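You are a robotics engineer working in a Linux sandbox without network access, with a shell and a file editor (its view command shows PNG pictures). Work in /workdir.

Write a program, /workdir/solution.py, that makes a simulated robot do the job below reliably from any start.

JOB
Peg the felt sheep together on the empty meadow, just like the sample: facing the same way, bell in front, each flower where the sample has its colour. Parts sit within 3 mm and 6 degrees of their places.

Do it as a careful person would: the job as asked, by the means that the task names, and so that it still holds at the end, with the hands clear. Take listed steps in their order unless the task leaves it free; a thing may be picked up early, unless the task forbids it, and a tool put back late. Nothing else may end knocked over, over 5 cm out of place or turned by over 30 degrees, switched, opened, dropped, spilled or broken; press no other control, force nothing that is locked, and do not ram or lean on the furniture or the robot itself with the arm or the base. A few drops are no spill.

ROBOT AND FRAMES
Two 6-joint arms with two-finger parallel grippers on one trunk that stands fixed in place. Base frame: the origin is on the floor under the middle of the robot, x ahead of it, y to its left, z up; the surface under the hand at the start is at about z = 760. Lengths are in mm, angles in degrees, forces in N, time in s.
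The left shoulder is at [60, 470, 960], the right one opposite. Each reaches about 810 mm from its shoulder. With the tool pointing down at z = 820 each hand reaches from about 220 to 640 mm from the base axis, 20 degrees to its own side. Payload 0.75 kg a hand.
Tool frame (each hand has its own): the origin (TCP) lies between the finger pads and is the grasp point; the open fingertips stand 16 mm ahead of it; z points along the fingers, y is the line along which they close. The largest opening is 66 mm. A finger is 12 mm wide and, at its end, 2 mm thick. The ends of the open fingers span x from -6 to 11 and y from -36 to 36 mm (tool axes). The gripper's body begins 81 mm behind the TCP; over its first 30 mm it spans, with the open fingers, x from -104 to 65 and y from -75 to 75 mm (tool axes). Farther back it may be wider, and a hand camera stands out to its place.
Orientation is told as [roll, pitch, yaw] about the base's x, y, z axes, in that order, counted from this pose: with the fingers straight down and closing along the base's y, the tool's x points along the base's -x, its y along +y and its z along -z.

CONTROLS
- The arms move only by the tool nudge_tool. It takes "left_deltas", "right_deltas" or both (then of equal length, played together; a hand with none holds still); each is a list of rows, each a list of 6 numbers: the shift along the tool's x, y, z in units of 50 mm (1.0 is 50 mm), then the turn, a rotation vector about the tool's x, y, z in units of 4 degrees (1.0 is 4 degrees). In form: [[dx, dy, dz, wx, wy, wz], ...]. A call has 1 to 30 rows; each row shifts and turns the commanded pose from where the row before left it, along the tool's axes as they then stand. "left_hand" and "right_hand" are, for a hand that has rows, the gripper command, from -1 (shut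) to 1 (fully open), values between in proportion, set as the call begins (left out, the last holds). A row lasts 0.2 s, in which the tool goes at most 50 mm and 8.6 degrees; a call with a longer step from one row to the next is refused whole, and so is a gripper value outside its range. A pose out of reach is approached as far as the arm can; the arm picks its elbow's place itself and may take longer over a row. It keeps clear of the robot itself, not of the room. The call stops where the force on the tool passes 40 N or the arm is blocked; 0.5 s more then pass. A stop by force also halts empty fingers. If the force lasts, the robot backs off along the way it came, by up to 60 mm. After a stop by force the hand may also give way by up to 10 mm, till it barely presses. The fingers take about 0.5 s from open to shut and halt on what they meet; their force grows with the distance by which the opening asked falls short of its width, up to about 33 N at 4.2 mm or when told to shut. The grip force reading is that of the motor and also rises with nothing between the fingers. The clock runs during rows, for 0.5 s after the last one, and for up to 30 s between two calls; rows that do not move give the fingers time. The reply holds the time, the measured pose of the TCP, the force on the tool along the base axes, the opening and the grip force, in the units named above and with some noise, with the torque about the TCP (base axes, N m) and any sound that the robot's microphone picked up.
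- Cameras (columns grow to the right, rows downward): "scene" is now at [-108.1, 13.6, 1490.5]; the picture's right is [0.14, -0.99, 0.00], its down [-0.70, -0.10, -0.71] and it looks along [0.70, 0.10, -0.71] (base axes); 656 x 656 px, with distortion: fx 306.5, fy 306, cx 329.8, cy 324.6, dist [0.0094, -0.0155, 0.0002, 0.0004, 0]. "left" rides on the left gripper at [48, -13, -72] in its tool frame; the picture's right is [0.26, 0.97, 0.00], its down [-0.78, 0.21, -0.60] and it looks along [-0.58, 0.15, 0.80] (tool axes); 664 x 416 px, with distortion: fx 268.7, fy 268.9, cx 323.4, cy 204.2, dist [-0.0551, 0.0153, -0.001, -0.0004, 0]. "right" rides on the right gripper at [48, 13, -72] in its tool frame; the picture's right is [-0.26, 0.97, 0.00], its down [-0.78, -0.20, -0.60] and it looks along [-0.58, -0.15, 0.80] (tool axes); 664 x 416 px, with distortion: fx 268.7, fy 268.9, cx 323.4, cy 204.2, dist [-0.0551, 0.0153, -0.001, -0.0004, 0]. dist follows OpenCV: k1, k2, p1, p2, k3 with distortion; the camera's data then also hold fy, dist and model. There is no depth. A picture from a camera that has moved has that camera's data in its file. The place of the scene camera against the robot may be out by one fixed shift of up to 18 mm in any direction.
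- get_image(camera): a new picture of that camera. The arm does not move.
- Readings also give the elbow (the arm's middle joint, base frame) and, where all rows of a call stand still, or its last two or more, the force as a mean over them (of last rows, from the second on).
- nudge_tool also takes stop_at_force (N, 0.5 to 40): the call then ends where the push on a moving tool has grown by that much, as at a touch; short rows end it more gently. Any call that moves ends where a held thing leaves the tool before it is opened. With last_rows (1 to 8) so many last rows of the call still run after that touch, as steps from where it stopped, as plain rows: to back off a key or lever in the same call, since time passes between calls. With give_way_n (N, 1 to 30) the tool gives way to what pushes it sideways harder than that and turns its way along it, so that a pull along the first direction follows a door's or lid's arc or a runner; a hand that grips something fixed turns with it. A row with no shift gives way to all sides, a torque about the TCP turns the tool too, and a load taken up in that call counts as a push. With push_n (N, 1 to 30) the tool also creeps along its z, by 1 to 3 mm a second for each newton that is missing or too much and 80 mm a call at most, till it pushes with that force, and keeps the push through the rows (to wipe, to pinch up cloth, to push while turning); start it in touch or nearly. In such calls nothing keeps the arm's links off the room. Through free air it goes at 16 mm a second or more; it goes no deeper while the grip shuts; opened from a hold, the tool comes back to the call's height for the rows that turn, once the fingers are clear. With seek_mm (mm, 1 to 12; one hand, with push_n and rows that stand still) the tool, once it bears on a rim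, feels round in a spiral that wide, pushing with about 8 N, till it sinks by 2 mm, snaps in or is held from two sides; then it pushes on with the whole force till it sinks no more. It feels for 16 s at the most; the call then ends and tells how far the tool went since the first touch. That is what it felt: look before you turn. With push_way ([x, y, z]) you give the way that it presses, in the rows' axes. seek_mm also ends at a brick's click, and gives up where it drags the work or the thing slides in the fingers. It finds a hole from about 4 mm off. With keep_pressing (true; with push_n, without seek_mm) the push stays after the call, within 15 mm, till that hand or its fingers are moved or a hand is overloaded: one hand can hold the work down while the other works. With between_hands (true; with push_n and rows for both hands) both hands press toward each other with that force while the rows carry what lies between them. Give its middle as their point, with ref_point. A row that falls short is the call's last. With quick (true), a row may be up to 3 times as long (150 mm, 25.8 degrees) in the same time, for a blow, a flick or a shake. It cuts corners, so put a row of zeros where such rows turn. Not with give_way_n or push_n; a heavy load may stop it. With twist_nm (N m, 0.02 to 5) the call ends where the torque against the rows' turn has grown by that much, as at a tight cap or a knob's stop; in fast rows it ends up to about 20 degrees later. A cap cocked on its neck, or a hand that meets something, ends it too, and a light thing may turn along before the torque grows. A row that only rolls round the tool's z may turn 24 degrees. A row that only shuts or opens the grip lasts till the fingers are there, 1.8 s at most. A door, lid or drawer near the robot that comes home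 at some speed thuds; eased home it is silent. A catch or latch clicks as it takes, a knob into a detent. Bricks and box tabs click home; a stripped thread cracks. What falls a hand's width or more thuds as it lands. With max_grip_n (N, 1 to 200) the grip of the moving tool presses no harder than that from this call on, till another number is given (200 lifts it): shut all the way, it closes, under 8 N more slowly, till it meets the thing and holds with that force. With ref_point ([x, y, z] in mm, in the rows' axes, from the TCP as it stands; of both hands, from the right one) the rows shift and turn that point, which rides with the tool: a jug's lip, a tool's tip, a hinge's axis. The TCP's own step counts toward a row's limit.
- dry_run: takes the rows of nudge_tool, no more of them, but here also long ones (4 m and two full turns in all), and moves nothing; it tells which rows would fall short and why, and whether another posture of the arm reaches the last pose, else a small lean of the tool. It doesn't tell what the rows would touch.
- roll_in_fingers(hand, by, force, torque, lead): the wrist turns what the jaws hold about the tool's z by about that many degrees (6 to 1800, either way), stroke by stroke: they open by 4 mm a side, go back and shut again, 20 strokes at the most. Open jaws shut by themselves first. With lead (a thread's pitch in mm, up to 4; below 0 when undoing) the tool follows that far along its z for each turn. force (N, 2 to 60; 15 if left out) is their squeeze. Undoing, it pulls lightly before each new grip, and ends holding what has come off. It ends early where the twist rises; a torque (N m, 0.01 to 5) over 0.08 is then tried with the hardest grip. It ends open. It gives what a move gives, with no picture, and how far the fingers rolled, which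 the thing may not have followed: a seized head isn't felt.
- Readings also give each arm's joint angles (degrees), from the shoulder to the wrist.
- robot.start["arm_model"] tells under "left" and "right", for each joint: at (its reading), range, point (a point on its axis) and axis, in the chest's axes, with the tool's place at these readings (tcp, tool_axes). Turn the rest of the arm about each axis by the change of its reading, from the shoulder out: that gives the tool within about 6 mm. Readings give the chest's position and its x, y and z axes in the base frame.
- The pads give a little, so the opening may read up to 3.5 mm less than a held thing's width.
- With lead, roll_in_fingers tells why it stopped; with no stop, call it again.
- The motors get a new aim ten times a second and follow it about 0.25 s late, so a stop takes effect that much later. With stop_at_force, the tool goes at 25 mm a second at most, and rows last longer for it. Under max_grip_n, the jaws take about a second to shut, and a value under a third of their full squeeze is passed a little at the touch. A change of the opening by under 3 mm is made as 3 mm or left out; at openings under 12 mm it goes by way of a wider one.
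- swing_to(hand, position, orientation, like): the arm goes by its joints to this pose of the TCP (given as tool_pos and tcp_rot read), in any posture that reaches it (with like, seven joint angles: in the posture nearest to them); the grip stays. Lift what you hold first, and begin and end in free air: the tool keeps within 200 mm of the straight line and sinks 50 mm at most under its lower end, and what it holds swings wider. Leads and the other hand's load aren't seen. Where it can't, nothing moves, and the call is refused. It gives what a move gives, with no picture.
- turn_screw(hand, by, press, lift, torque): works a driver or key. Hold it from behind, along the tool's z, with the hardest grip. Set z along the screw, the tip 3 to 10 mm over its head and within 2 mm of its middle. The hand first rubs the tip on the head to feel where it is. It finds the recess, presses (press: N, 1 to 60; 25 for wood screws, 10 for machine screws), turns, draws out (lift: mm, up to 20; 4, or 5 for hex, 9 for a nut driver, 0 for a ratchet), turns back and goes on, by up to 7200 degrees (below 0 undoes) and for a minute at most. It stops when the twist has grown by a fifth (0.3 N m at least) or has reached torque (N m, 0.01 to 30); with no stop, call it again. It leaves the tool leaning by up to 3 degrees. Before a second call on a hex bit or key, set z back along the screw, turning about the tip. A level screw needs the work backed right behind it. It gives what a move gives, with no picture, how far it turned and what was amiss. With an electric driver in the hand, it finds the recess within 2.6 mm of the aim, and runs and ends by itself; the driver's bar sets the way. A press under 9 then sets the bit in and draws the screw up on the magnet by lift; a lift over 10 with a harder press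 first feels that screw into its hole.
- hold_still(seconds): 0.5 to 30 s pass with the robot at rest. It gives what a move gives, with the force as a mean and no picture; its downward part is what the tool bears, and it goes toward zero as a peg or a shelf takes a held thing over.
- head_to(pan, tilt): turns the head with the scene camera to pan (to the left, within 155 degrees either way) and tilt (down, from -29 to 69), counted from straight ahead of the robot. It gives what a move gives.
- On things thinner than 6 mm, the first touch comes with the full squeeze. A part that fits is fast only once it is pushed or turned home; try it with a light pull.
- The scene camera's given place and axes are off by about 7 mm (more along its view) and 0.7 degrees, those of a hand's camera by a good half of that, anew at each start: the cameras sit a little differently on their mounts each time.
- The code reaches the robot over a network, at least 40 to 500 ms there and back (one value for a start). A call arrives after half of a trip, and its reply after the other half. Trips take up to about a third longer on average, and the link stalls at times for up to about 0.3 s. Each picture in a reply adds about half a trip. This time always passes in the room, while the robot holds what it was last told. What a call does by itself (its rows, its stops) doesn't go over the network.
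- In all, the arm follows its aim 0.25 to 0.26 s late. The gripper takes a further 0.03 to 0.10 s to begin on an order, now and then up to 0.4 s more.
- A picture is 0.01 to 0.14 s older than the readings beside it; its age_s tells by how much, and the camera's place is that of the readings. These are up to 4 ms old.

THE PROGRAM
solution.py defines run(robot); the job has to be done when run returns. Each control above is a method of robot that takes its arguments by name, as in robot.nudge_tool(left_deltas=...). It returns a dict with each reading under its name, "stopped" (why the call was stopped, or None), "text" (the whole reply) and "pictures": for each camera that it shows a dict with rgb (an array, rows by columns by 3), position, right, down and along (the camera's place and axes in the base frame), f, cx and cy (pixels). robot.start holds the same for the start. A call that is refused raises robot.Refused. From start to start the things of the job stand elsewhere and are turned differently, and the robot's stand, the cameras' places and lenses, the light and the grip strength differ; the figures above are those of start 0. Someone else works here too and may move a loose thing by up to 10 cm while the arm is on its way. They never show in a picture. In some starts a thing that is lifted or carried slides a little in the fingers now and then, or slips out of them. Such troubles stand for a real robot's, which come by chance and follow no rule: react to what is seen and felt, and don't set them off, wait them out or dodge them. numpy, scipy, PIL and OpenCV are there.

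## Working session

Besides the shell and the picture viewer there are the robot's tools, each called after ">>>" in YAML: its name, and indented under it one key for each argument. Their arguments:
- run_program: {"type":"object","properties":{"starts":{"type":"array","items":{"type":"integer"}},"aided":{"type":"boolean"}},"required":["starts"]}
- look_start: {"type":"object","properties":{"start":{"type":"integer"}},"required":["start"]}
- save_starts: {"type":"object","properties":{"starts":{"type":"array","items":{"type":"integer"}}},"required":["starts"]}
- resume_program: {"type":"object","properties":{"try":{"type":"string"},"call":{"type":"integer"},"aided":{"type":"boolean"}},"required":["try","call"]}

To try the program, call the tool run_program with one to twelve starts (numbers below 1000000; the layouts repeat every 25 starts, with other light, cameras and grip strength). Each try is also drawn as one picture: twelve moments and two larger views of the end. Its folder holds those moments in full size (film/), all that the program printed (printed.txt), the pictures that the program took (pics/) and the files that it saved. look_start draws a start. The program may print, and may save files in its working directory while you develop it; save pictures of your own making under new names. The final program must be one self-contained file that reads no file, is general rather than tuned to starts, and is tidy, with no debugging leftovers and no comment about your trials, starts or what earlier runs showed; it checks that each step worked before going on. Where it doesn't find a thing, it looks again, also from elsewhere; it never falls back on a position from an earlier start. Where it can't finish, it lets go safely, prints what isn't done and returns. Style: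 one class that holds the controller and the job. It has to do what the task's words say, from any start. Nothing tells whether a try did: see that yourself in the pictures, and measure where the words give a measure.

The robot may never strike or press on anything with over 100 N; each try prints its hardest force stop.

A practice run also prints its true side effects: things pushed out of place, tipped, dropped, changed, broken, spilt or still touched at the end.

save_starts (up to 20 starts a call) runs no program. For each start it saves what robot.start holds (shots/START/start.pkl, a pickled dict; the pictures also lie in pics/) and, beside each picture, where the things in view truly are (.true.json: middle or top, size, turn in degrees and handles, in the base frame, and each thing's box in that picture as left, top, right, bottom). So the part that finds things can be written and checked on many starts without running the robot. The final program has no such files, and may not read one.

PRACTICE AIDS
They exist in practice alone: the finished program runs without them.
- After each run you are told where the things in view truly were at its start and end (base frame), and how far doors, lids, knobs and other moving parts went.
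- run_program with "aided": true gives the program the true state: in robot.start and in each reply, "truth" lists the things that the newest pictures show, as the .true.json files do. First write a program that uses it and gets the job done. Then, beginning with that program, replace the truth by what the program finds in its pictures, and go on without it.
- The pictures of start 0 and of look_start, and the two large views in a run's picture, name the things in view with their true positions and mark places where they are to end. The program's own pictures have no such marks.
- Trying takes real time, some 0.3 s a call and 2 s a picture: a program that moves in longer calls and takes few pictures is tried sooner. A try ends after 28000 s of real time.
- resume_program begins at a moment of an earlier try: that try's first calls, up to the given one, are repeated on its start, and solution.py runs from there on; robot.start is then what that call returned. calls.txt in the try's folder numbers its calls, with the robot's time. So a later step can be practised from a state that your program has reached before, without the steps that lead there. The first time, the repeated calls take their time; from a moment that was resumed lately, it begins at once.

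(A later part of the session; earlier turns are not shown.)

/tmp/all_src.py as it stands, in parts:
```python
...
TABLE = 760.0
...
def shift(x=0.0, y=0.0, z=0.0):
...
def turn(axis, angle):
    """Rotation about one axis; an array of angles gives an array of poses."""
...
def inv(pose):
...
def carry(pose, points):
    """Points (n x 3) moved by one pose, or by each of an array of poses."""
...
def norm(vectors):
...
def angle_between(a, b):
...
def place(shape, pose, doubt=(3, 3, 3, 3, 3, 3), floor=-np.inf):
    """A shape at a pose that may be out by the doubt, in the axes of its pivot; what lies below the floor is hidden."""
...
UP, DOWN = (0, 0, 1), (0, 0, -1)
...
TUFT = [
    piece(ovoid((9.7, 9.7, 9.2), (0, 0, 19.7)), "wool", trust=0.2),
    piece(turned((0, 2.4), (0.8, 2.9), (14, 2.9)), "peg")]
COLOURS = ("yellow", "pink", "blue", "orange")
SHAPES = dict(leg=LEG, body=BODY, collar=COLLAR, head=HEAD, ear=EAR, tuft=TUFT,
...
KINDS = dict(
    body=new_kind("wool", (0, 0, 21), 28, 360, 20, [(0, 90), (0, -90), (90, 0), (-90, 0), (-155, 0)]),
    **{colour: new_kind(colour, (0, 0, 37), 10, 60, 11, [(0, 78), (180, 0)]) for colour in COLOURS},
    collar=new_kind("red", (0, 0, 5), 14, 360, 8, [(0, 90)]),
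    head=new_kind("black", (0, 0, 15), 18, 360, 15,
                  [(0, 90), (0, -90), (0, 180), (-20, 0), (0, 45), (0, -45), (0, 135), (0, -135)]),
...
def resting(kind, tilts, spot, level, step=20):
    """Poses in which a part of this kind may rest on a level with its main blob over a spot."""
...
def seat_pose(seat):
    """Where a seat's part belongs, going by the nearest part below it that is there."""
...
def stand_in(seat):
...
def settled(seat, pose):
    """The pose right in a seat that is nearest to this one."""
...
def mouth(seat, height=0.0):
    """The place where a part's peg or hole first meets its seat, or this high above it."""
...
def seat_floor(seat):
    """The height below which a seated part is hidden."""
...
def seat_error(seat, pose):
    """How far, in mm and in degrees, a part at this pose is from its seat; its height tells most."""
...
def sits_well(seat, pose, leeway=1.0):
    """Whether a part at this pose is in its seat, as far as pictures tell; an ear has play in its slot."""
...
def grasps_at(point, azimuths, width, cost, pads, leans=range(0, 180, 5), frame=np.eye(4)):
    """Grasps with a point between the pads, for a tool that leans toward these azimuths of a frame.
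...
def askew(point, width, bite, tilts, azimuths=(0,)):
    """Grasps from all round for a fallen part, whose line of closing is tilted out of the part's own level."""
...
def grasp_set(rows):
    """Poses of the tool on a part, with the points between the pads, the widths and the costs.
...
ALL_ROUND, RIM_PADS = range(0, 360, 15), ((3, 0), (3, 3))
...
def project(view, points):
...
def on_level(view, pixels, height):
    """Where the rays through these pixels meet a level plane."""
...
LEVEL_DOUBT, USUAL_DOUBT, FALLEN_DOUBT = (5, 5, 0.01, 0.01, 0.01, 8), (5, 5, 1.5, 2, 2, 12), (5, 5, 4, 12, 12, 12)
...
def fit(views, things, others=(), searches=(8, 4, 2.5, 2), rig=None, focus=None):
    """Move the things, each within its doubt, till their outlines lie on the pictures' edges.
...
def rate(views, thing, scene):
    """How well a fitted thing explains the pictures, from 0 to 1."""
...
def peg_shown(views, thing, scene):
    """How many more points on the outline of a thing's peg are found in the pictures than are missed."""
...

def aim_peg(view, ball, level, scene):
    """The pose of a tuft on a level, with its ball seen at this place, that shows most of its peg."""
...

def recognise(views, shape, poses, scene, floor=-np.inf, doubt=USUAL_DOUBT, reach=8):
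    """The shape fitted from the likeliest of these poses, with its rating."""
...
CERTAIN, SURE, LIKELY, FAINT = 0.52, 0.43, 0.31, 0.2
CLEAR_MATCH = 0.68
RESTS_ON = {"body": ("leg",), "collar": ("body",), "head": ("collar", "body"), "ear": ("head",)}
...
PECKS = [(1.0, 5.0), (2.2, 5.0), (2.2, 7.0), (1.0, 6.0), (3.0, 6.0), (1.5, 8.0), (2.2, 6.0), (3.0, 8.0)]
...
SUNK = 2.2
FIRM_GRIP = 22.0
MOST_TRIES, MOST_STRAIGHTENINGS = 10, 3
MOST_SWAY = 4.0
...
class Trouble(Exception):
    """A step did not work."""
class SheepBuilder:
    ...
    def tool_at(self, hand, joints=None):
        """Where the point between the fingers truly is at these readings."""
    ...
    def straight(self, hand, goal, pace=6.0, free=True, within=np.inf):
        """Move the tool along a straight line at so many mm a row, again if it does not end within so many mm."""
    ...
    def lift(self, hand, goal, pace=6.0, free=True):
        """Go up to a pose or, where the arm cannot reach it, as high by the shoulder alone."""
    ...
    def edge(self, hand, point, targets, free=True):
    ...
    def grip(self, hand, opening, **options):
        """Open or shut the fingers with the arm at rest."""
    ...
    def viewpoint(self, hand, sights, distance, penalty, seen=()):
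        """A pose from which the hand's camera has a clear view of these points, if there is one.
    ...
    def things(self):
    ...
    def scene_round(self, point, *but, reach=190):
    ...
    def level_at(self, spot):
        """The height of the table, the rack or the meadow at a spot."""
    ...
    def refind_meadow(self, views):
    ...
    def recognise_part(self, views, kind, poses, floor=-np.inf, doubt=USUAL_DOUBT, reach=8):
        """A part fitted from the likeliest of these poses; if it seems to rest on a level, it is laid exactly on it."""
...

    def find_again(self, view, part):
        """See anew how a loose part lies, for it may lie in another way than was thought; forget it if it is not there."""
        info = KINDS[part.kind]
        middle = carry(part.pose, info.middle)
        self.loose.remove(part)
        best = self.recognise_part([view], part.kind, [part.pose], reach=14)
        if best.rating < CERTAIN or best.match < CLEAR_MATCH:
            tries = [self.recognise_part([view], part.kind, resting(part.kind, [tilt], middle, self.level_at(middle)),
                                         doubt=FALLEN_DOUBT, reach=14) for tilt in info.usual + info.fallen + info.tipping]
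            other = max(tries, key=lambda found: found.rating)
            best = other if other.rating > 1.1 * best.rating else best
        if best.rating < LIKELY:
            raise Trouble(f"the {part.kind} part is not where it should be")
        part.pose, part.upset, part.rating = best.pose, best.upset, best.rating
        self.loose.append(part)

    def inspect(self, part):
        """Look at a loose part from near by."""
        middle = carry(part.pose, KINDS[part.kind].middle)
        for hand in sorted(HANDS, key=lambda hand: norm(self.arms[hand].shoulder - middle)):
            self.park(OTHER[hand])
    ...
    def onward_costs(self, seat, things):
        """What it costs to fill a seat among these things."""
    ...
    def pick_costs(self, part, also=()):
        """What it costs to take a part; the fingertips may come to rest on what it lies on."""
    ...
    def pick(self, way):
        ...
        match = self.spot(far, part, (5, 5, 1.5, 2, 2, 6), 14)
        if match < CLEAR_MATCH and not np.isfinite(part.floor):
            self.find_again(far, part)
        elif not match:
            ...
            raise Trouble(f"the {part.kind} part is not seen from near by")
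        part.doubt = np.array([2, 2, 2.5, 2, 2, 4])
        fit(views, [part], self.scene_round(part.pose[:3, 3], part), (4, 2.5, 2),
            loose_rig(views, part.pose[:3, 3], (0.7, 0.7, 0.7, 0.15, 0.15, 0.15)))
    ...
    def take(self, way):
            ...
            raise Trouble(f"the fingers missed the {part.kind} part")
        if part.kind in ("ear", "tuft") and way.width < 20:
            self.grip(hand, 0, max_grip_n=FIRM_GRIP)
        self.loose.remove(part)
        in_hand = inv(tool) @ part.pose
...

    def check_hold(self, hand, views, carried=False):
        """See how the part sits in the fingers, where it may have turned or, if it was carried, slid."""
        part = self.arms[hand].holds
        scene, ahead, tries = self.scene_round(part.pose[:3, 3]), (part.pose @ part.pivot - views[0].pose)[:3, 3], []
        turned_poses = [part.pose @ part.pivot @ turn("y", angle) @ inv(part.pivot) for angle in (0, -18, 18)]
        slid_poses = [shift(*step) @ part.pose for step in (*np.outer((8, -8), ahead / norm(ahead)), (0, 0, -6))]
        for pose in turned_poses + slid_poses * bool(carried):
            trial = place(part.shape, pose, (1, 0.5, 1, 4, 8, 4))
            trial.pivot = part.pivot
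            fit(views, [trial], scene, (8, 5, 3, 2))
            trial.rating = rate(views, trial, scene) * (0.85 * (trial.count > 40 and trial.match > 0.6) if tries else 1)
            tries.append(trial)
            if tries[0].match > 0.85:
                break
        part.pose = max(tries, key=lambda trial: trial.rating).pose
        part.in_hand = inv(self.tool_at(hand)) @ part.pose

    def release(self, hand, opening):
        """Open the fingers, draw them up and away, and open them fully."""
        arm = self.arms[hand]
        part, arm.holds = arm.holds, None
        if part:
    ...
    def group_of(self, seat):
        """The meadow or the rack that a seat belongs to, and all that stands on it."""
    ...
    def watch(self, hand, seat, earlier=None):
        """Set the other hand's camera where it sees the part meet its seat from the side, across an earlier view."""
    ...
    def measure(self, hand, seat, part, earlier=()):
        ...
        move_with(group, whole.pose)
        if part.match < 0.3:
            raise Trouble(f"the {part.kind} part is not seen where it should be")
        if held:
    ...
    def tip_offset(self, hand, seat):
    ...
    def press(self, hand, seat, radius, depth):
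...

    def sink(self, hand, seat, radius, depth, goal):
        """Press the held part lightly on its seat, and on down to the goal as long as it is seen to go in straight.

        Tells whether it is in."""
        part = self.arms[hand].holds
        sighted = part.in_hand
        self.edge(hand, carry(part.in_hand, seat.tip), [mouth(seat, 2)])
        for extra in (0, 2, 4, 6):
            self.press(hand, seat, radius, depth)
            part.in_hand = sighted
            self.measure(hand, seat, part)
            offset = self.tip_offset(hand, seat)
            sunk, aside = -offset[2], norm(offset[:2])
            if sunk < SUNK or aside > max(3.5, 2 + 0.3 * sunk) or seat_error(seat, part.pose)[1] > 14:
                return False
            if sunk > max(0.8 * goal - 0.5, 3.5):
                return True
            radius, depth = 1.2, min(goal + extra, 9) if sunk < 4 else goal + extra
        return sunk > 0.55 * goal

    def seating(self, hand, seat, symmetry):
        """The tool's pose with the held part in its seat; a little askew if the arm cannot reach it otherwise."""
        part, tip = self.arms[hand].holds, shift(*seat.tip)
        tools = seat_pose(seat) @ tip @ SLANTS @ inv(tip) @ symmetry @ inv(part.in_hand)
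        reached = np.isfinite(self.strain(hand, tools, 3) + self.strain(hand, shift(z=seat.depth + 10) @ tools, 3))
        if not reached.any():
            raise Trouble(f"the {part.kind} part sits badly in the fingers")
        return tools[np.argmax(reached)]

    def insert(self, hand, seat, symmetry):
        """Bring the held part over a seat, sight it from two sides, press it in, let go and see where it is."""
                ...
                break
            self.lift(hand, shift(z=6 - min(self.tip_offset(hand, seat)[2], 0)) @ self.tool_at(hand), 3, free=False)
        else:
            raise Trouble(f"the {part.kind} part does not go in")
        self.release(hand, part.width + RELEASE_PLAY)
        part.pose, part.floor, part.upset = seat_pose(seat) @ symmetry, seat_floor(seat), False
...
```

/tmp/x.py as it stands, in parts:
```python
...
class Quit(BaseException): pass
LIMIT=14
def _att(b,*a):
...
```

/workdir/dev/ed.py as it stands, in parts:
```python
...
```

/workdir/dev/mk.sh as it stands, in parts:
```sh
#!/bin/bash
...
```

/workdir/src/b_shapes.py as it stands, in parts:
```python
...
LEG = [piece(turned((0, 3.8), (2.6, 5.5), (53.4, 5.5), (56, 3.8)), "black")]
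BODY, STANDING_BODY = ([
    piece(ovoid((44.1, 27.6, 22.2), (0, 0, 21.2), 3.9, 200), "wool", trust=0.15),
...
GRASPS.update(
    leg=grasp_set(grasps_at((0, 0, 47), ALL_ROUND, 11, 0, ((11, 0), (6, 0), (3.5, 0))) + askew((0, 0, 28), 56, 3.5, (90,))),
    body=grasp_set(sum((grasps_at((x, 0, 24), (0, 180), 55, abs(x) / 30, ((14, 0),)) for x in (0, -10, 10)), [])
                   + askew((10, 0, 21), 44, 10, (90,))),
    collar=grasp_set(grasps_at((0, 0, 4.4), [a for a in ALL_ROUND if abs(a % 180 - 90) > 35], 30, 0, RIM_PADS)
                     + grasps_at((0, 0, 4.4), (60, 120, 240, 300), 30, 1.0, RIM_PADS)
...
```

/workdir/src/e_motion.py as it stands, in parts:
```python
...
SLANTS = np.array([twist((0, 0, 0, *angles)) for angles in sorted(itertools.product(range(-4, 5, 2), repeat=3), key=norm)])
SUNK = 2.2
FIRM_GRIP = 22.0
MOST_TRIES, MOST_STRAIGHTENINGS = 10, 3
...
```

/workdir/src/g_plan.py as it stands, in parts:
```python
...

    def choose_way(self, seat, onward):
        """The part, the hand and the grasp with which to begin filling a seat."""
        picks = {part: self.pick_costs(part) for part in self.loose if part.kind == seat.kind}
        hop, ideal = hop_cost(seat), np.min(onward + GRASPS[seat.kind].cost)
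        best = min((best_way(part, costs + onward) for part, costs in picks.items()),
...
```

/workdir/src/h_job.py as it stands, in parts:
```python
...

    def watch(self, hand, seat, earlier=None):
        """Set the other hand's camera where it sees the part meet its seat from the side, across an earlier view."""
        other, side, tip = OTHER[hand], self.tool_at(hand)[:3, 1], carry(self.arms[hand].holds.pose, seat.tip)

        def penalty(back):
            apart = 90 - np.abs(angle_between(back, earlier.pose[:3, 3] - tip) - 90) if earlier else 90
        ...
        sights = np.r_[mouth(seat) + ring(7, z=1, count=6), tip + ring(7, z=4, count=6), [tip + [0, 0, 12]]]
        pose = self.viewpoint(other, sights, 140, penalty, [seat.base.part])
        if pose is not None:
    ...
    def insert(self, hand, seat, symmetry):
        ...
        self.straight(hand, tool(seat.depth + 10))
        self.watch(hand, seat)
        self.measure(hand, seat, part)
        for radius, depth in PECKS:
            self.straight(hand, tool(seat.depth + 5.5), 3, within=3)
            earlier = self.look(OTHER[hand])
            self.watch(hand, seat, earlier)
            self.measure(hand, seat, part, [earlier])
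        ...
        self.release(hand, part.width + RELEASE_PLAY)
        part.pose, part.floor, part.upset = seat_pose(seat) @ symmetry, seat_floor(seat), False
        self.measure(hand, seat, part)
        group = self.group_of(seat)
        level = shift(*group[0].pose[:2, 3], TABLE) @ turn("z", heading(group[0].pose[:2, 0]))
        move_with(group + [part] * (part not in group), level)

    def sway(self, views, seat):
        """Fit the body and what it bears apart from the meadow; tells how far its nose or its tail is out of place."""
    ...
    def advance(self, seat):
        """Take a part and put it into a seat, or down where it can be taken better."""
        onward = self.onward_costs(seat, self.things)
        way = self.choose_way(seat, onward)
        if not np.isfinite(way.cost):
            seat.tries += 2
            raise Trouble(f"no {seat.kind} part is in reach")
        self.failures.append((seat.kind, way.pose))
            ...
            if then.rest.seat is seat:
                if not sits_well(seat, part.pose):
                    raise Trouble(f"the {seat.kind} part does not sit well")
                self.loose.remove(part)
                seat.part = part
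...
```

```bash
cd /workdir && cat > /tmp/e2.py <<'E'
exec(open('dev/ed.py').read())
between(C,'def aim_peg(','def recognise(views','''def aim_peg(views, tuft, poses, scene):
    """Of a tuft's own pose and these others, the one that shows most of its peg; a peg more often points down than up."""
    def worth(thing):
        return peg_shown(views, thing, scene) - 0.04 * angle_between(thing.pose[:3, 2], UP) + 4 * (thing is own)

    own, *others = (place(tuft.shape, pose, (2, 2, 1, 6, 6, 6)) for pose in [tuft.pose, *poses])
    tries = [own] + sorted(others, key=worth)[-8:]
    for thing in tries:
        fit(views, [thing], scene, (4, 2.5, 2))
    return max(tries, key=worth).pose


def tufts_in_line(view, ball, level):
    """Poses in which a tuft may rest on a level, with its ball seen where this point is."""
    info, poses = KINDS["tuft"], []
    for tilt in info.usual + info.fallen + info.tipping:
        height = carry(resting("tuft", [tilt], ball, level)[0], info.middle)[2]
        poses += resting("tuft", [tilt], on_level(view, project(view, [ball]), height)[0], level, 6)
    return poses


''')
between(F,'    def find_again(','    def inspect(','''    def find_again(self, view, part):
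        """See anew how a loose part lies, for it may lie in another way than was thought; forget it if it is not there."""
        info = KINDS[part.kind]
        middle = carry(part.pose, info.middle)
        self.loose.remove(part)
        best, level = self.recognise_part([view], part.kind, [part.pose], reach=14), self.level_at(middle)
        if best.rating < CERTAIN or best.match < CLEAR_MATCH:
            tries = [self.recognise_part([view], part.kind, resting(part.kind, [tilt], middle, level), doubt=FALLEN_DOUBT,
                                         reach=14) for tilt in info.usual + info.fallen + info.tipping]
            other = max(tries, key=lambda found: found.rating)
            best = other if other.rating > 1.1 * best.rating else best
        if best.rating < LIKELY:
            raise Trouble(f"the {part.kind} part is not where it should be")
        if part.kind == "tuft":
            poses = tufts_in_line(view, carry(best.pose, info.middle), level)
            best.pose = aim_peg([view], best, poses, self.scene_round(middle))
        part.pose, part.upset, part.rating = best.pose, bool(best.pose[2, 2] < 0.7), best.rating
        self.loose.append(part)

''')
sub(H,'''        if match < CLEAR_MATCH and not np.isfinite(part.floor):
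''','''        if (match < CLEAR_MATCH or part.kind == "tuft") and not np.isfinite(part.floor):
''')
sub(H,'''        part.doubt = np.array([2, 2, 2.5, 2, 2, 4])
''','''        part.doubt = np.array([2, 2, 2.5, 2, 2, 4]) * ([1, 1, 1, 3, 3, 1] if part.kind == "tuft" and part.upset else 1)
''')
between(H,'    def check_hold(','    def release(','''    def check_hold(self, hand, views, carried=False):
        """See how the part sits in the fingers, where it may have turned or, if it was carried, slid."""
        part = self.arms[hand].holds
        scene, ahead, tries = self.scene_round(part.pose[:3, 3]), (part.pose @ part.pivot - views[0].pose)[:3, 3], []
        angles = (0,) if part.kind == "tuft" else (0, -18, 18)
        turned_poses = [part.pose @ part.pivot @ turn("y", angle) @ inv(part.pivot) for angle in angles]
        slid_poses = [shift(*step) @ part.pose for step in (*np.outer((8, -8), ahead / norm(ahead)), (0, 0, -6))]
        for pose in turned_poses + slid_poses * bool(carried):
            trial = place(part.shape, pose, (1, 0.5, 1, 4, 8, 4))
            trial.pivot = part.pivot
            fit(views, [trial], scene, (8, 5, 3, 2))
            trial.rating = rate(views, trial, scene) * (0.85 * (trial.count > 40 and trial.match > 0.6) if tries else 1)
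            tries.append(trial)
            if tries[0].match > 0.85:
                break
        part.pose = max(tries, key=lambda trial: trial.rating).pose
        if part.kind == "tuft" and peg_shown(views, part, scene) < -5:
            part.pose = aim_peg(views, part, part.pose @ BALL_TURNS, scene)
        part.in_hand = inv(self.tool_at(hand)) @ part.pose

''')
sub(B,'''COLOURS = ("yellow"''','''BALL_TURNS = np.array([shift(z=19.7) @ turn("z", yaw) @ turn("y", tilt) @ turn("z", -yaw) @ shift(z=-19.7)
                       for tilt in range(8, 180, 8) for yaw in np.arange(0, 360, 8 / np.sin(np.radians(tilt)))])
COLOURS = ("yellow"''')
# firm grip only while pressing
sub(H,'''        if part.kind in ("ear", "tuft") and way.width < 20:
            self.grip(hand, 0, max_grip_n=FIRM_GRIP)
''','')
between(H,'    def sink(','    def seating(','''    def sink(self, hand, seat, radius, depth, goal):
        """Press the held part lightly on its seat, and on down to the goal as long as it is seen to go in straight.

        Tells whether it is in."""
        part = self.arms[hand].holds
        sighted, ear = part.in_hand, seat.kind == "ear"
        goal = max(goal, seat.depth * ear)
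        self.edge(hand, carry(part.in_hand, seat.tip), [mouth(seat, 2)])
        self.tighten(hand, FIRM_GRIP)
        for extra in (0, 2, 4, 6):
            self.press(hand, seat, radius, depth)
            part.in_hand = sighted
            self.measure(hand, seat, part)
            offset = self.tip_offset(hand, seat)
            sunk, aside = -offset[2], norm(offset[:2])
            if (sunk < SUNK or aside > max(3.5, 2 + 0.3 * sunk) or ear and aside > 0.5 + 0.6 * sunk
                    or seat_error(seat, part.pose)[1] > 14):
                return False
            if sunk > max(0.8 * goal - 0.5, 3.5):
                return True
            radius, depth = 1.2, min(goal + extra, 9) if sunk < 4 else goal + extra
        return sunk > (0.65 if ear else 0.55) * goal

    def tighten(self, hand, force):
        """Set the force on a small round part, which turns in a light grip when pressed and creeps in a firm one."""
        part = self.arms[hand].holds
        if part.kind in ("ear", "tuft") and part.width < 20:
            self.grip(hand, 0, max_grip_n=force)

''')
sub(H,'''                break
            self.lift(hand, shift(z=6 - min(self.tip_offset(hand, seat)[2], 0)) @ self.tool_at(hand), 3, free=False)
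''','''                break
            self.lift(hand, shift(z=6 - min(self.tip_offset(hand, seat)[2], 0)) @ self.tool_at(hand), 3, free=False)
            self.tighten(hand, KINDS[part.kind].squeeze)
''')
sub(H,'''        if part.match < 0.3:
''','''        if part.match < (0.3 if held else 0.45):
''')
sub(E,'MOST_TRIES, MOST_STRAIGHTENINGS = 10, 3','MOST_TRIES, MOST_STRAIGHTENINGS = 14, 3')
E
python3 /tmp/e2.py; cat > dev/tp.py <<'E'
exec(open('dev/lib.py').read())
tiles=[]
for run in sys.argv[1:]:
    L=load(run);idx=[k for k,(t,r) in enumerate(L) if t.startswith('pic')]
    for s in snaps(run,lambda t,i:t in('again tuft','spot tuft','hold tuft','meas tuft')):
        v=s.views[0];t=s.things[s.tag[0]=='m'];t0=time.time()
        ball=carry(t.pose,(0,0,19.7));tr=[x for x in L[idx[v.index]][1].get('truth') or [] if 'tuft' in x['name']]
        tr=min(tr,key=lambda x:norm(np.array(x['centre'])-ball),default={'tilt':-1});o=s.others+[x for x in s.things if x is not t]
        if s.tag[0] in 'hm':
            if peg_shown(s.views,t,o)>-5: continue
            p=aim_peg(s.views,t,t.pose@BALL_TURNS,o)
        elif np.isfinite(t.floor): continue
        else: p=aim_peg([v],t,tufts_in_line(v,ball,TABLE),o)
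        n=place(TUFT,p);tilt=angle_between(p[:3,2],np.array(UP))
        if tilt>6 or tr['tilt']>10: print(run,v.index,s.tag,'true',tr['tilt'],'old %.0f new %.0f'%(angle_between(t.pose[:3,2],np.array(UP)),tilt),'shown old %.1f new %.1f'%(peg_shown(s.views,t,o),peg_shown(s.views,n,o)),'%.1fs'%(time.time()-t0))
E
python3 dev/tp.py 031_start70 031_start61 031_start57 027_start48 027_start37 031_start50 031_start51 031_start54 031_start58 031_start62 031_start71
```

```text
031_start70 281 spot tuft true 77 old 1 new 70 shown old -2.0 new 11.0 0.5s
031_start70 281 again tuft true 77 old 70 new 70 shown old 0.0 new 10.4 0.5s
031_start70 282 spot tuft true 77 old 70 new 69 shown old -6.0 new 8.9 0.5s
031_start70 283 spot tuft true 77 old 70 new 72 shown old -8.0 new 3.5 0.5s
031_start70 284 hold tuft true 90 old 68 new 89 shown old -8.4 new 12.7 1.0s
031_start70 285 meas tuft true 147 old 5 new 146 shown old -12.9 new 21.2 3.6s
031_start70 288 meas tuft true 143 old 3 new 145 shown old -13.2 new 16.2 5.5s
031_start70 293 meas tuft true 130 old 1 new 129 shown old -13.6 new 16.7 5.6s
031_start61 217 spot tuft true 147 old 3 new 70 shown old -8.8 new 0.0 0.7s
031_start61 232 again tuft true 142 old 65 new 64 shown old 4.5 new 4.5 0.7s
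031_start61 233 spot tuft true 142 old 65 new 144 shown old -8.0 new 9.6 0.6s
031_start61 234 spot tuft true 142 old 65 new 144 shown old -10.8 new 11.3 0.7s
031_start61 235 hold tuft true 145 old 64 new 3 shown old -12.0 new 0.0 1.0s
031_start61 236 meas tuft true 100 old 15 new 102 shown old -8.5 new 9.5 3.4s
031_start61 239 meas tuft true 96 old 9 new 116 shown old -17.3 new 4.2 5.0s
031_start61 242 again tuft true 141 old 2 new 143 shown old 0.0 new 10.2 0.7s
031_start57 162 again tuft true 90 old 84 new 86 shown old -2.0 new 12.0 0.7s
031_start57 208 again tuft true 90 old 84 new 86 shown old 14.8 new 15.0 0.8s
031_start57 269 spot tuft true 90 old 84 new 84 shown old 10.2 new 10.2 0.8s
031_start57 270 spot tuft true 90 old 84 new 86 shown old 9.0 new 10.3 0.8s
027_start48 193 again tuft true 67 old 70 new 71 shown old 9.8 new 14.6 0.7s
027_start48 209 again tuft true 67 old 63 new 64 shown old 1.6 new 12.6 0.7s
027_start48 211 spot tuft true 67 old 63 new 64 shown old 11.4 new 12.0 0.7s
027_start48 212 spot tuft true 67 old 63 new 63 shown old 14.4 new 15.0 0.8s
027_start37 157 again tuft true 90 old 87 new 87 shown old 6.5 new 4.2 0.9s
027_start37 158 spot tuft true 90 old 87 new 87 shown old 12.6 new 12.6 0.9s
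027_start37 159 spot tuft true 90 old 87 new 88 shown old 16.9 new 17.5 0.9s
```

```bash
cd /workdir && cat > /tmp/e3.py <<'E'
exec(open('dev/ed.py').read())
sub(H,'''        onward = self.onward_costs(seat, self.things)
        way = self.choose_way(seat, onward)
        if not np.isfinite(way.cost):
            seat.tries += 2
''','''        parts = [part for part in self.loose if part.kind == seat.kind]
        strays = [part for part in parts if norm((part.pose - self.ground.part.pose)[:2, 3]) < (120 if part.upset else 80)]
        onward = self.onward_costs(seat, [thing for thing in self.things if thing not in strays])
        way = self.choose_way(seat, strays, onward)
        if not np.isfinite(way.cost):
            way = self.choose_way(seat, [part for part in parts if part not in strays], onward)
        if not np.isfinite(way.cost):
            seat.tries += 3
''')
sub(H,'"""Take a part and put it into a seat, or down where it can be taken better."""','"""Take a part, first one that has strayed near the meadow, and seat it or put it where it can be taken better."""')
sub(G,'''    def choose_way(self, seat, onward):
        """The part, the hand and the grasp with which to begin filling a seat."""
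        picks = {part: self.pick_costs(part) for part in self.loose if part.kind == seat.kind}
''','''    def choose_top(self, leg, onward):
        """Take that end of a fallen leg for its top by which it is handled better."""
        poses, costs = (leg.pose, leg.pose @ END_FOR_END), []
        for leg.pose in poses:
            costs.append(np.min(self.pick_costs(leg) + np.minimum(onward, 9)))
        leg.pose = poses[np.argmin(costs)]

    def choose_way(self, seat, parts, onward):
        """The part, the hand and the grasp with which to begin filling a seat."""
        for part in parts:
            if part.kind == "leg" and part.upset:
                self.choose_top(part, onward)
        picks = {part: self.pick_costs(part) for part in parts}
''')
sub(B,'''BODY, STANDING_BODY = (''','''END_FOR_END = shift(z=56) @ turn("x", 180)
BODY, STANDING_BODY = (''')
sub(B,'''    leg=grasp_set(grasps_at((0, 0, 47), ALL_ROUND, 11, 0, ((11, 0), (6, 0), (3.5, 0))) + askew((0, 0, 28), 56, 3.5, (90,))),
''','''    leg=grasp_set(grasps_at((0, 0, 47), ALL_ROUND, 11, 0, ((11, 0), (6, 0), (3.5, 0)))
                  + grasps_at((0, 0, 30), ALL_ROUND, 11, 2.0, ((4, 0),), range(70, 120, 10))
                  + askew((0, 0, 28), 56, 3.5, (90,))),
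''')
sub(H,'''        for radius, depth in PECKS:
''','''        for radius, depth in PECKS:
            if seat_error(seat, part.pose)[1] > MOST_TURN:
                raise Trouble(f"the {part.kind} part has turned in the fingers")
''')
sub(E,'SUNK = 2.2\n','SUNK, MOST_TURN = 2.2, 30.0\n')
E
python3 /tmp/e3.py; cat > dev/cs.py <<'E'
exec(open('dev/rep.py').read())
import re
for run in sys.argv[1:]:
    T=open(f'runs/{run}/notes.txt').read()
    ms=list(re.finditer(r'c(\d+)\] LETGO(?:(?!LETGO).)*?c(\d+)\] STOCK (\S+)',T,re.S))
    for m in ms[-1:] if ms[-1][3].count('.')==0 else ms[:1]:
        a,z=int(m[1]),int(m[2]);c=max(k for k in calls(run) if k<a);b=state(run,c)
        V=views_of(b,run,a,z)[:8];b.loose=[]
        cur=b.next_seat()
        if cur.kind=='collar' or m[3].count('.')==0: cur.part=stand_in(cur);cur.part.floor=seat_floor(cur)
        b.refind_meadow(V);out=[]
        for seat in b.seats:
            covered = any(other.part and seat.kind in RESTS_ON.get(other.kind, ()) for other in b.seats)
            if seat.part and not covered:
                old, seat.part = seat.part, None
                poses=[old.pose];poses += [shift(z=z) @ pose for z in (5, 10) for pose in poses]
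                p=b.recognise_part(V,seat.kind,poses,seat_floor(seat),(3,3,3,4,4,4),4);seat.part=old
                out.append(f'{seat.kind} {p.rating:.2f}'+('(%.1f %.0f)'%seat_error(seat,p.pose) if p.rating else ''))
        print(run[9:],len(V),*out,flush=True)
E
(python3 dev/cs.py 031_start{50,51,53,54,57} > /tmp/cs1.txt 2>&1 & python3 dev/cs.py 031_start{58,59,62,70,71} > /tmp/cs2.txt 2>&1; wait); cat /tmp/cs1.txt /tmp/cs2.txt
```

```text
50 8 pink 0.56(1.1 2) blue 0.61(1.3 3) yellow 0.40(0.8 2) orange 0.57(1.6 3) tuft 0.23(2.1 0) ear 0.47(2.2 8) ear 0.45(1.7 10) tuft 0.37(0.7 0)
51 8 yellow 0.59(1.4 2) pink 0.68(1.9 2) blue 0.66(1.9 1) orange 0.71(1.4 1) tuft 0.28(2.2 0) ear 0.37(2.5 8) ear 0.49(1.3 7) tuft 0.46(1.1 0)
53 8 yellow 0.52(0.5 2) pink 0.70(1.2 1) blue 0.66(0.6 2) orange 0.68(0.7 1) tuft 0.33(0.3 0) collar 0.69(1.4 2)
54 8 yellow 0.52(1.3 2) pink 0.67(0.8 2) blue 0.59(1.1 3) orange 0.62(0.5 1) tuft 0.26(4.4 0) ear 0.34(3.6 5) ear 0.43(3.3 10) tuft 0.42(1.2 0)
57 8 yellow 0.52(0.7 1) pink 0.70(0.7 1) blue 0.58(1.2 2) orange 0.70(0.8 2) tuft 0.37(2.8 0) ear 0.38(1.6 9) ear 0.45(1.4 8) tuft 0.50(0.7 0)
58 8 yellow 0.59(0.4 1) pink 0.66(0.7 1) blue 0.67(0.3 1) orange 0.64(0.2 1) tuft 0.26(1.2 0) ear 0.44(1.8 8) ear 0.51(1.8 11) tuft 0.37(0.4 0)
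59 8 yellow 0.58(0.4 2) pink 0.65(0.6 1) blue 0.63(0.8 4) orange 0.65(0.5 2) tuft 0.25(6.4 0) ear 0.41(1.1 8) ear 0.45(2.3 9) tuft 0.45(0.6 0)
62 8 yellow 0.57(0.5 2) pink 0.66(0.5 1) blue 0.62(0.8 2) orange 0.62(1.2 3) tuft 0.31(1.0 0) ear 0.36(4.6 4) ear 0.52(2.9 6) tuft 0.37(1.0 0)
70 8 orange 0.41(0.7 3) blue 0.63(1.5 1) pink 0.61(1.2 2) yellow 0.57(0.7 3) tuft 0.34(0.7 0) ear 0.55(1.1 10) ear 0.48(1.8 8) tuft 0.15(6.1 0)
71 8 yellow 0.58(0.4 1) pink 0.64(0.7 2) blue 0.61(0.4 1) orange 0.64(0.6 2) tuft 0.23(6.1 0) ear 0.42(1.3 1) ear 0.53(1.6 9) tuft 0.36(2.0 0)
```

```bash
cd /workdir && cat > /tmp/e4.py <<'E'
exec(open('dev/ed.py').read())
sub(H,'''    def watch(self, hand, seat, earlier=None):
''','''    def watch(self, hand, seat, part, earlier=None):
''')
sub(H,'carry(self.arms[hand].holds.pose, seat.tip)\n\n        def penalty','carry(part.pose, seat.tip)\n\n        def penalty')
sub(H,'pose = self.viewpoint(other, sights, 140, penalty, [seat.base.part])','pose = self.viewpoint(other, sights, 140, penalty, [seat.base.part, part])')
sub(H,'''        self.watch(hand, seat)
''','''        self.watch(hand, seat, part)
''')
sub(H,'self.watch(hand, seat, earlier)','self.watch(hand, seat, part, earlier)')
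between(H,'''        part.pose, part.floor, part.upset = seat_pose(seat) @ symmetry, seat_floor(seat), False
''','''        group = self.group_of(seat)
        level''','''        part.pose, part.floor, part.upset = seat_pose(seat) @ symmetry, seat_floor(seat), False
        self.confirm(hand, seat, part)
''')
sub(H,'''    def sway(self, views, seat):''','''    def confirm(self, hand, seat, part):
        """See that a part which was let go sits well, if need be from other sides."""
        for look in range(3):
            if look:
                part.pose = settled(seat, part.pose)
                self.watch(hand, seat, part, self.look(OTHER[hand]))
            with contextlib.suppress(Trouble):
                self.measure(hand, seat, part)
                if part.match > 0.55 and sits_well(seat, part.pose):
                    return
        raise Trouble(f"the {part.kind} part does not sit well")

    def sway(self, views, seat):''')
sub(H,'if part.match < (0.3 if held else 0.45):','if part.match < 0.3:')
sub(H,'''                if not sits_well(seat, part.pose):
                    raise Trouble(f"the {seat.kind} part does not sit well")
''','')
E
python3 /tmp/e4.py; cat dev/dry.py dev/pf.py; sed -n 1,165p src/a_geom.py | grep -n "def \|^[A-Z]"
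```

```text
import sys,pickle,json,os,numpy as np
DD=f'/tmp/dry/{int(sys.argv[1]):02d}_{sys.argv[2]}';os.makedirs(DD,exist_ok=True);os.chdir(DD)
exec(compile(open('/workdir/solution.py').read(),'/workdir/solution.py','exec'))
def kind_of(n): return n.split()[0] if 'flower' in n else 'meadow' if 'meadow' in n else n.split()[-1]
class Dry:
    Refused=RuntimeError
    def __init__(s,n):
        s.start=pickle.load(open(f'/workdir/shots/{n}/start.pkl','rb')); s.start['truth']=json.load(open(f'/workdir/shots/{n}/pics/000_scene.true.json'))['things']
        s.r=dict(s.start,stopped=None,text=''); s.p={h:read_pose(s.start,h) for h in HANDS}; s.n=0;s.k=0;s.rows=0;s.width=20
        s.arm={h:arm_geometry(s.start,h) for h in HANDS};s.q={h:inverse(s.arm[h],s.p[h]) for h in HANDS}
    def nudge_tool(s,**kw):
        s.n+=1;s.r['t']+=.5
        for h in HANDS:
            for row in kw.get(h+'_deltas',[]):
                d=np.array(row)*[50,50,50,4,4,4]; assert norm(d[:3])<=50 and norm(d[3:])<=8.6; s.p[h]=s.p[h]@twist(d);s.rows+=1;s.r['t']+=.2
                c=inverse(s.arm[h],s.p[h])-JOINT_SAG;assert np.isfinite(c).all();s.q[h]=np.clip(s.q[h],c-JOINT_FRICTION,c+JOINT_FRICTION)
            P=forward(s.arm[h],s.q[h])[2];s.r[h+'_joint angles']=np.insert(s.q[h],2,0)
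            if h+'_hand' in kw: s.r[h+'_gripper_width']=33*(1+kw[h+'_hand']) or s.width
            s.r[h+'_tool_pos']=P[:3,3]; s.r[h+'_tcp_rot']=Rotation.from_matrix((P@turn('y',180))[:3,:3]).as_euler('xyz',degrees=True)
        return dict(s.r)
    def head_to(s,**k): return dict(s.r)
    def get_image(s,camera): s.k+=1; p=dict(s.start['pictures'][camera]);p['rgb']=p['rgb']*0+128; return {'pictures':{camera:p}}
d=Dry(int(sys.argv[1]))
def begin(b):
    for h in HANDS: b.park(h)
    for t in d.start['truth']:
        kind=kind_of(t['name']);P=shift(t['centre'][0],t['centre'][1],760 if kind=='ear' else t['foot_top_z'][0])@turn('z',t['yaw'])
        if kind=='ear': P=P@turn('z',-6.6)@shift(0,-15.5,0.6)@turn('x',-28.4)@turn('y',-12.6);P=shift(z=760-lowest(EAR,P))@P
        if kind=='meadow': b.ground.part=place(MEADOW,P);continue
        th=place(SHAPES[kind],P,floor=776 if kind in RACKED else -np.inf);th.kind=kind;th.upset=False;b.loose.append(th)
    b.find_rack();b.stages=sheep_seats(b.ground,COLOURS,int(sys.argv[2]));b.seats=sum(b.stages,[]);b.table=[t.pose[:2,3] for t in b.things]
SheepBuilder.begin=begin;SheepBuilder.take_stock=lambda b,v:None
LIKELY=-1
_fit=fit
def fit(views,things,others=(),searches=(2,),rig=None,focus=None):
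    _fit(views,things,others,searches[-1:],rig,focus)
    for t in things: t.match=1
def rp(b,views,kind,poses,*a,**k): t=place(SHAPES[kind],poses[0]);t.kind=kind;t.rating=t.match=1;t.upset=bool(t.pose[2,2]<.7);return t
SheepBuilder.recognise_part=rp
hook('put_down',before=lambda b,h,r:setattr(b,'lastrest',r.rest))
hook('pick',before=lambda b,w:setattr(d,'width',w.width))
def search(view,thing,poses,reach,scene=()): return [Record(pose=p,score=0) for p in poses]
def rate(*a): return .5
Logged.save=lambda s:None
keep=snap=lambda *a:None
SheepBuilder.overview=lambda *a:[]
_tr=SheepBuilder.travel
def travel(b,hand,pose):
    try: return _tr(b,hand,pose)
    except Trouble:
        r=b.robot;b.robot=None;b.__dict__.pop('lastview',None);open('/tmp/travel.pkl','wb').write(dumps((b,hand,pose)));b.robot=r;raise
SheepBuilder.travel=travel
run(d); _print('calls',d.n,'rows',d.rows,'pics',d.k)
import resource;_print('rss MB',resource.getrusage(resource.RUSAGE_SELF).ru_maxrss/1024)
import sys
ARGS=sys.argv[1:];sys.argv=sys.argv[:1];__name__='x'
exec(open('/workdir/dev/pl.py').read())
rng=np.random.default_rng(int(ARGS[0]))
for kind in ARGS[1:]:
  for tilt in KINDS[kind].fallen+([KINDS[kind].usual[0]] if kind=='ear' else []):
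    for rep in range(2):
        n=rng.integers(25);b=from_truth(n)
        seat=[s for s in b.seats if s.kind==kind][-1 if kind!='tuft' else rng.integers(2)]
        for s in b.seats[:b.seats.index(seat)]: fill(b,s,[p for p in b.loose if p.kind==s.kind][0])
        part=[p for p in b.loose if p.kind==kind][0];part.floor=-np.inf
        pts=np.concatenate([cloud(t) for t in b.without(part)])
        for _ in range(500):
            spot=mouth(seat)+np.r_[rng.normal(size=2)*60,0];lv=b.level_at(spot);P=resting(kind,[tilt],spot,lv,7);part.pose=P[rng.integers(len(P))]
            if clearance(part.shape,shift(z=1)@part.pose,pts)>0: break
        part.upset=bool(part.pose[2,2]<.7);txt=f'{kind} {tilt} n{n} at {part.pose[:3,3].round()} lv {lv}: ';t0=time.time()
        on=b.onward_costs(seat,b.things)
        b.loose=[p for p in b.loose if p.kind!=kind or p is part]
        for _ in range(6):
            seat.tries+=1;w=b.choose_way(seat,on)
            txt+=f' {w.hand[0].upper()}{lean(part.pose@w.pose):.0f}w{w.width:.0f}:{w.cost:.1f}'
            if not np.isfinite(w.cost): break
            arm=b.arms[w.hand];arm.holds=part;part.in_hand=inv(w.pose)@twist(rng.normal(size=6)*[.7,.3,.7,2,3,2]);part.width=w.width;b.loose.remove(part)
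            then=b.held_way(w.hand,seat,on,w.detours);arm.holds=None;b.loose.append(part)
            if not np.isfinite(then.cost): txt+=' NOWHERE';break
            if then.rest.seat is seat: txt+=' OK';break
            part.pose=then.rest.pose
            if not then.rest.steady: part.pose=resting(kind,[KINDS[kind].usual[0]],carry(part.pose,KINDS[kind].middle),TABLE,1)[round(heading(part.pose[:2,0]))%360];txt+='tip'
            part.upset=bool(part.pose[2,2]<.7)
            txt+=('^' if then.rest.seat else '~')+f'{angle_between(part.pose[:3,2],np.array(UP)):.0f}'
        print(txt,f'{time.time()-t0:.0f}s',flush=True)
3:Lengths are in mm, angles in degrees, poses are 4 x 4 matrices in the base frame.
17:TABLE = 760.0
18:HANDS = ("left", "right")
19:OTHER = {"left": "right", "right": "left"}
20:FULL_OPEN = 66.0
25:def shift(x=0.0, y=0.0, z=0.0):
31:def turn(axis, angle):
42:def twist(six):
49:def untwist(pose):
53:def inv(pose):
57:def carry(pose, points):
63:def norm(vectors):
67:def ramp(value, zero, one):
71:def heading(vector):
75:def angle_between(a, b):
79:def difference(pose, reference):
84:def blend(a, b, share):
89:def align(model, seen):
97:def pointing(azimuth, lean, spin=0.0):
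104:def arm_geometry(start, hand):
116:def forward(arm, joints):
127:def inverse(arm, tool):
144:def senses(path):
152:def read_pose(reply, hand):
158:def read_joints(arm, reply, hand):
```

```bash
cd /workdir && bash dev/mk.sh dev/trace.py && (timeout 900 python3 dev/dry.py 14 0 > /tmp/dry14.txt 2>&1 &) ; python3 dev/ep.py 031 | cut -c1-170 | grep -v "^031 61"
```

```text
031 50 c526 l 40/16 w 15.6 e [-0. -0.2 0.7] g 14.8 h [ 0.6 -0.2 1. -0.8 2.3 1.1] lay 32[ 0.7 -0.5 0.4 -8.1 20.5 -0.4] S0  
031 50 c549 r 15/46 w 15.6 e [1.4 0.5 2.7] g 14.8 h [-1.6 0.2 0.1 -0.3 -1.4 -0.1]  S1  
031 50 c596 l 45/20 w 15.6 e [-0.7 0.8 1. ] g 15.0 h [ 1.1 0.1 0.6 -1. -1.8 -0.5] lay 31[ 0.1 -0.7 0.3 0.3 0.5 -0.9] S0  
031 50 c619 r 30/11 w 15.6 e [0.2 0. 1.5] g 15.0 h [-0.3 -0.1 0.3 1.7 -2.4 0.1]  S1  
031 51 c511 l 55/27 w 15.6 e [-0.5 0.8 0.1] g 14.8 h [ 0.2 -0.1 0.8 -0.8 1.8 -1.6]  S1  
031 51 c550 r 45/18 w 15.6 e [0. 0. 1.5] g 14.8 h [ 0. 0.1 0. 0.7 -1.9 0.7]  S1  
031 51 c589 l 45/47 w 15.6 e [ 1.2 -0.2 1.8] g 14.8 h [-0.2 -0.2 0.4 -1.8 0.4 -1.7]  S1  
031 54 c549 l 50/26 w 15.6 e [-0.1 0.3 -0.2] g 14.9 h [ 0.3 -0. 0.7 -2.4 3.1 -1.4]  S1  
031 54 c588 l 0/31 w 15.6 e [ 0.9 -0.4 1.7] g 14.9 h [-1.2 -0.3 1.1 0.4 -0.3 0.4]  S1  
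031 54 c626 l 40/42 w 15.6 e [0. 0.3 1.2] g 14.9 h [ 0.1 -0.3 0.6 0.9 1.4 -2.3]  S1  
031 57 c674 r 35/13 w 15.6 e [ 0.3 -0.1 0.8] g 14.8 h [0.3 0.2 0.9 1.1 2.3 0.2]  S1  
031 57 c713 l 30/2 w 31.3 e [ 0.2 -0.5 1.2] g 30.9 h [-1.5 -0.1 0.2 5.1 -3.4 -2.3] lay 30[ 1.5 -0.8 -0.1 -1. 0.1 0.1] S0  
031 57 c735 l 20/50 w 15.6 e [ 0.3 -1.7 3.1] g 14.8 h [-1.2 0.1 0.5 -1. 0.9 -0.2]  S1  
031 58 c583 l 55/25 w 15.6 e [12.1 -3.9 27.2] g None h None  S0 left arm was stopped: out  
031 58 c627 l 60/28 w 16.3 e [ 0.4 -0.3 -2. ] g 12.4 h None  S0 fingers missed the ear par 
031 58 c666 l 0/30 w 15.6 e [-0.4 0.1 1.9] g 14.9 h [ 1.6 0. 1.7 -1.5 -2.2 0.3] lay 32[ 1. 0.9 0.5 -0.7 0.9 1.8] S0  
031 58 c686 l 60/36 w 16.3 e [ 0.4 -1. 0.5] g 15.5 h [-0.6 -0.2 0.5 -0. 0.4 -0.8]  S1  
031 58 c723 l 115/45 w 16.3 e  g None h None  S0  MOVED
031 58 c725 l 40/16 w 31.3 e [ 1.6 -1.3 3.9] g 31.1 h [-0.7 0.4 -1.1 0.7 -4.6 0.1] lay 31[ -1.7 -2. 0.6 1.7 -19.7 -0.3] S0  
031 58 c752 l 0/31 w 15.6 e [ 0.6 -0.8 2.4] g 15.0 h [-0.9 -0.3 0.8 0.7 0.6 1.2]  S1  
031 58 c790 l 50/53 w 15.6 e [ 0.8 -0.5 2.6] g 14.9 h [ 0.3 0.2 -0.3 4.1 6.9 1.1]  S1 ear part sits badly in the 
031 58 c903 l 45/53 w 15.6 e [ 0.5 -1.5 3.4] g 14.6 h [-0.4 -0. -0.5 5.6 6.6 -3. ]  S1  
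031 59 c551 l 55/27 w 15.6 e [-0.5 -0.3 1.3] g 14.8 h [ 0.6 -0.1 1.2 -0.5 -0.1 -1.2]  S2  
031 59 c605 l 52/51 w 31.3 e [ 1.8 -1.8 7.1] g 28.9 h [-3. 0. -0.7 6.1 -2.8 -0.8] lay 29[ 3.7 -2.5 -0.2 -0.5 -16.5 7.8] S0  
031 59 c630 l 0/29 w 15.6 e [-1.2 0. 0.2] g 14.8 h [-0.7 0. 1.7 -2.2 -4.8 -0.1]  S1  
031 59 c668 l 45/47 w 15.6 e [ 0.7 -0.2 2.4] g 14.8 h [-1.3 -0. -1.2 3.2 4.9 -1.6]  S1  
031 62 c564 r 13/24 w 15.6 e [0.7 0. 0.3] g 14.3 h [-0.7 0.3 -0.4 7.8 -1.3 1.2]  S3  
031 62 c624 l 56/41 w 31.3 e [ 0.1 -1. 0.7] g 31.3 h [ 1. -0.1 1.7 1.2 1.6 -1.5] lay 32[ 1.2 1.1 0.5 1.1 -1.1 1.3] S0  
031 62 c648 l 10/41 w 15.6 e [ 0. -0.9 1.7] g 14.9 h [-0.9 -0. 0.7 -0.2 0.6 1.7]  S1  
031 62 c686 r 25/26 w 29.0 e [0.6 1. 2.5] g 28.9 h [-0.7 -0.2 -2.3 3.2 -1.2 4.4]  S1 ear part sits badly in the 
031 62 c778 l 55/59 w 15.6 e [ 0.6 -0.3 2. ] g 14.9 h [ 0.7 0.2 0.5 -3.3 4.4 -1.2]  S1  
031 70 c513 r 20/51 w 16.3 e [-0.1 1. 1. ] g 12.6 h None  S0 fingers missed the ear par 
031 70 c557 l 70/41 w 15.6 e [1.5 0.5 2.2] g 15.0 h [-0.3 -0.2 0.6 -3.1 0.1 0.5] lay 54[-19.1 9.9 -6.8 113.1 -98.3 -88.4] S0  
031 70 c586 r 35/20 w 15.6 e  g None h None  S0  MOVED
031 70 c588 r 35/13 w 15.6 e [ 0.1 -0.2 2.5] g 15.0 h [-0.2 0.1 -0.6 0.7 -1.5 0.1] lay 34[-0.1 1. 1.4 -0.8 24.3 0.2] S0  
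031 70 c611 r 20/54 w 16.3 e [ 0.4 0.1 -0.2] g 15.3 h [-0.6 -0. 0.3 1.6 -3.6 0.6]  S2  
031 70 c661 l 130/48 w 15.6 e [0.1 0.4 1.9] g 15.0 h [-0.6 0.2 0.6 -0.4 -1.3 -1.1] lay 31[-12.4 -3.5 -21.1 -7.7 -51.2 10.8] S0  
031 70 c684 l 55/28 w 15.6 e [-0. -0.4 0.6] g 8.2 h None  S0 fingers missed the ear par 
031 70 c723 l 100/28 w 29.0 e [0.6 0.4 0. ] g 28.6 h [-0.2 -0.6 0.5 4.9 -1.4 -1.7] lay 73[-1.1 2.1 0.1 2.7 -5.2 2. ] S0  
031 70 c747 r 38/44 w 31.3 e [3.3 1. 4.8] g 24.8 h None  S0 fingers missed the ear par 
031 70 c788 r 61/19 w 31.3 e [2.3 0.9 5.4] g 30.9 h [-2.2 -1. -1.7 4.5 -6.2 2.5] lay 30[ -3. 4.8 0.2 -14.2 -11. 1.8] S0  
031 70 c811 r 40/10 w 16.3 e [-0.7 -1. 0.8] g 15.0 h [-1.1 0.1 0.5 3.2 0.9 -2.6]  S1  
031 71 c515 l 20/14 w 15.6 e [-0.1 -0.4 -0.7] g 14.8 h [ 0. -0.3 0.7 -0.3 0.5 1.9]  S1  
031 71 c553 l 55/24 w 16.3 e [-0.2 0.2 0.4] g 15.4 h [ 0.4 -0.1 1.2 -1.7 1.7 -0.7]  S1  
031 71 c587 r 30/30 w 29.0 e [1.1 1.2 3.4] g 28.8 h [ 0. 0.3 -0.4 -1.8 3.1 0.4]  S2  
031 71 c635 l 20/17 w 16.3 e [ 0.5 -1. 1.7] g 15.1 h [ 0.4 -0.2 -0.7 -6.9 0.4 1.6] lay 30[ 1.5 -3.2 -0.1 4.2 0.7 -1.4] S0  
031 71 c657 l 10/39 w 15.6 e [-0.4 0.4 -1.5] g 14.8 h [ 0.1 0. 0.1 -0.8 3.1 0.3]  S1  
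031 71 c692 r 35/36 w 29.0 e [-0.2 1.2 1.4] g 28.8 h [ 0. -0.3 -0.8 -3.6 3.2 0.7]  S1  
```

```bash
cd /workdir && sed -i 's/^LIMIT=14/LIMIT=20/' dev/trace.py && cat > /tmp/x_t.py <<'E'
def _tk(b,r,way):
    for f in (22,KINDS[way.part.kind].squeeze)*2:
        b.tighten(way.hand,f);b.grip(way.hand,0)
hook('take',_tk)
E
cat dev/trace.py /tmp/x_t.py dev/x_go.py > /tmp/x.py; sleep 100; cat /tmp/dry14.txt; grep -c "" /tmp/dry/14_0/notes.txt; grep "SEAT\|TROUBLE\|Error" /tmp/dry/14_0/notes.txt | tail; bash dev/mk.sh /tmp/x.py
```

```text
calls 244 rows 2822 pics 136
rss MB 355.68359375
245
[t348 c191] SEAT leg 5 try 1
[t412 c229] SEAT leg 6 try 1
[t481 c267] SEAT leg 7 try 1
[t533 c302] SEAT body 8 try 1
[t598 c340] SEAT tuft 9 try 1
TROUBLE the tuft part sits badly in the fingers @ <module> advance put_down insert
ValueError: negative dimensions are not allowed
ValueError: negative dimensions are not allowed
ValueError: negative dimensions are not allowed
TROUBLE the arms cannot go on @ <module>
```

>>> resume_program:
  try: "027_start34"
  call: 676
  aided: true

```text
start 34: the program ran to its end; ended at 2848 s after 424 calls; force stops 0; side effects: none; picture: runs/032_start34/film.png
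truly, at the start (base frame, mm): green meadow base middle [588.0, -15.0, 770.0], turned -140.0 degrees; black sheep leg middle [496.0, 139.0, 792.0], turned -135.0 degrees; black sheep leg middle [524.0, 111.0, 792.0], turned -135.0 degrees; black sheep leg middle [469.0, 112.0, 792.0], turned -135.0 degrees; black sheep leg middle [497.0, 84.0, 792.0], turned -135.0 degrees; yellow felt flower middle [383.0, 26.0, 785.0], turned -135.0 degrees; pink felt flower middle [412.0, 56.0, 785.0], turned -135.0 degrees; blue felt flower middle [411.0, -2.0, 785.0], turned -135.0 degrees; orange felt flower middle [441.0, 28.0, 785.0], turned -135.0 degrees; woolly sheep body middle [529.0, -169.0, 796.0], turned -134.0 degrees; red bell collar middle [428.0, -134.0, 764.0], turned -136.0 degrees; black sheep head middle [345.0, -30.0, 777.0], turned 32.0 degrees; black sheep ear middle [657.0, 247.0, 764.0], turned -95.0 degrees; black sheep ear middle [743.0, 193.0, 764.0], turned -12.0 degrees; cream wool tuft middle [686.0, 134.0, 774.0], turned -22.0 degrees; cream wool tuft middle [388.0, -61.0, 774.0], turned -147.0 degrees
truly, at the end (base frame, mm): green meadow base middle [585.0, -13.0, 770.0], turned -137.0 degrees; black sheep leg middle [595.0, -7.0, 794.0], turned -64.0 degrees; black sheep leg middle [567.0, -32.0, 794.0], turned -94.0 degrees; black sheep leg middle [582.0, -50.0, 794.0], turned -175.0 degrees; black sheep leg middle [610.0, -24.0, 794.0], turned -155.0 degrees; yellow felt flower middle [616.0, 33.0, 787.0], turned -142.0 degrees; pink felt flower middle [578.0, 29.0, 787.0], turned -134.0 degrees; blue felt flower middle [548.0, 6.0, 787.0], turned 163.0 degrees; orange felt flower middle [532.0, -26.0, 787.0], turned -135.0 degrees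; woolly sheep body middle [589.0, -28.0, 846.0], turned -138.0 degrees; red bell collar middle [612.0, -7.0, 861.0], turned -136.0 degrees; black sheep head middle [617.0, -2.0, 883.0], turned -137.0 degrees; black sheep ear middle [622.0, -27.0, 895.0], turned -135.0 degrees; black sheep ear middle [592.0, 5.0, 895.0], turned 42.0 degrees; cream wool tuft middle [618.0, -1.0, 901.0], turned -23.0 degrees; cream wool tuft middle [564.0, -50.0, 856.0], turned -92.0 degrees
truly, parts that move: notions drawer slides from 0 (shut) to 300 (open) mm: 0 at the start, 0 to 0 on the way, 0 at the end
```

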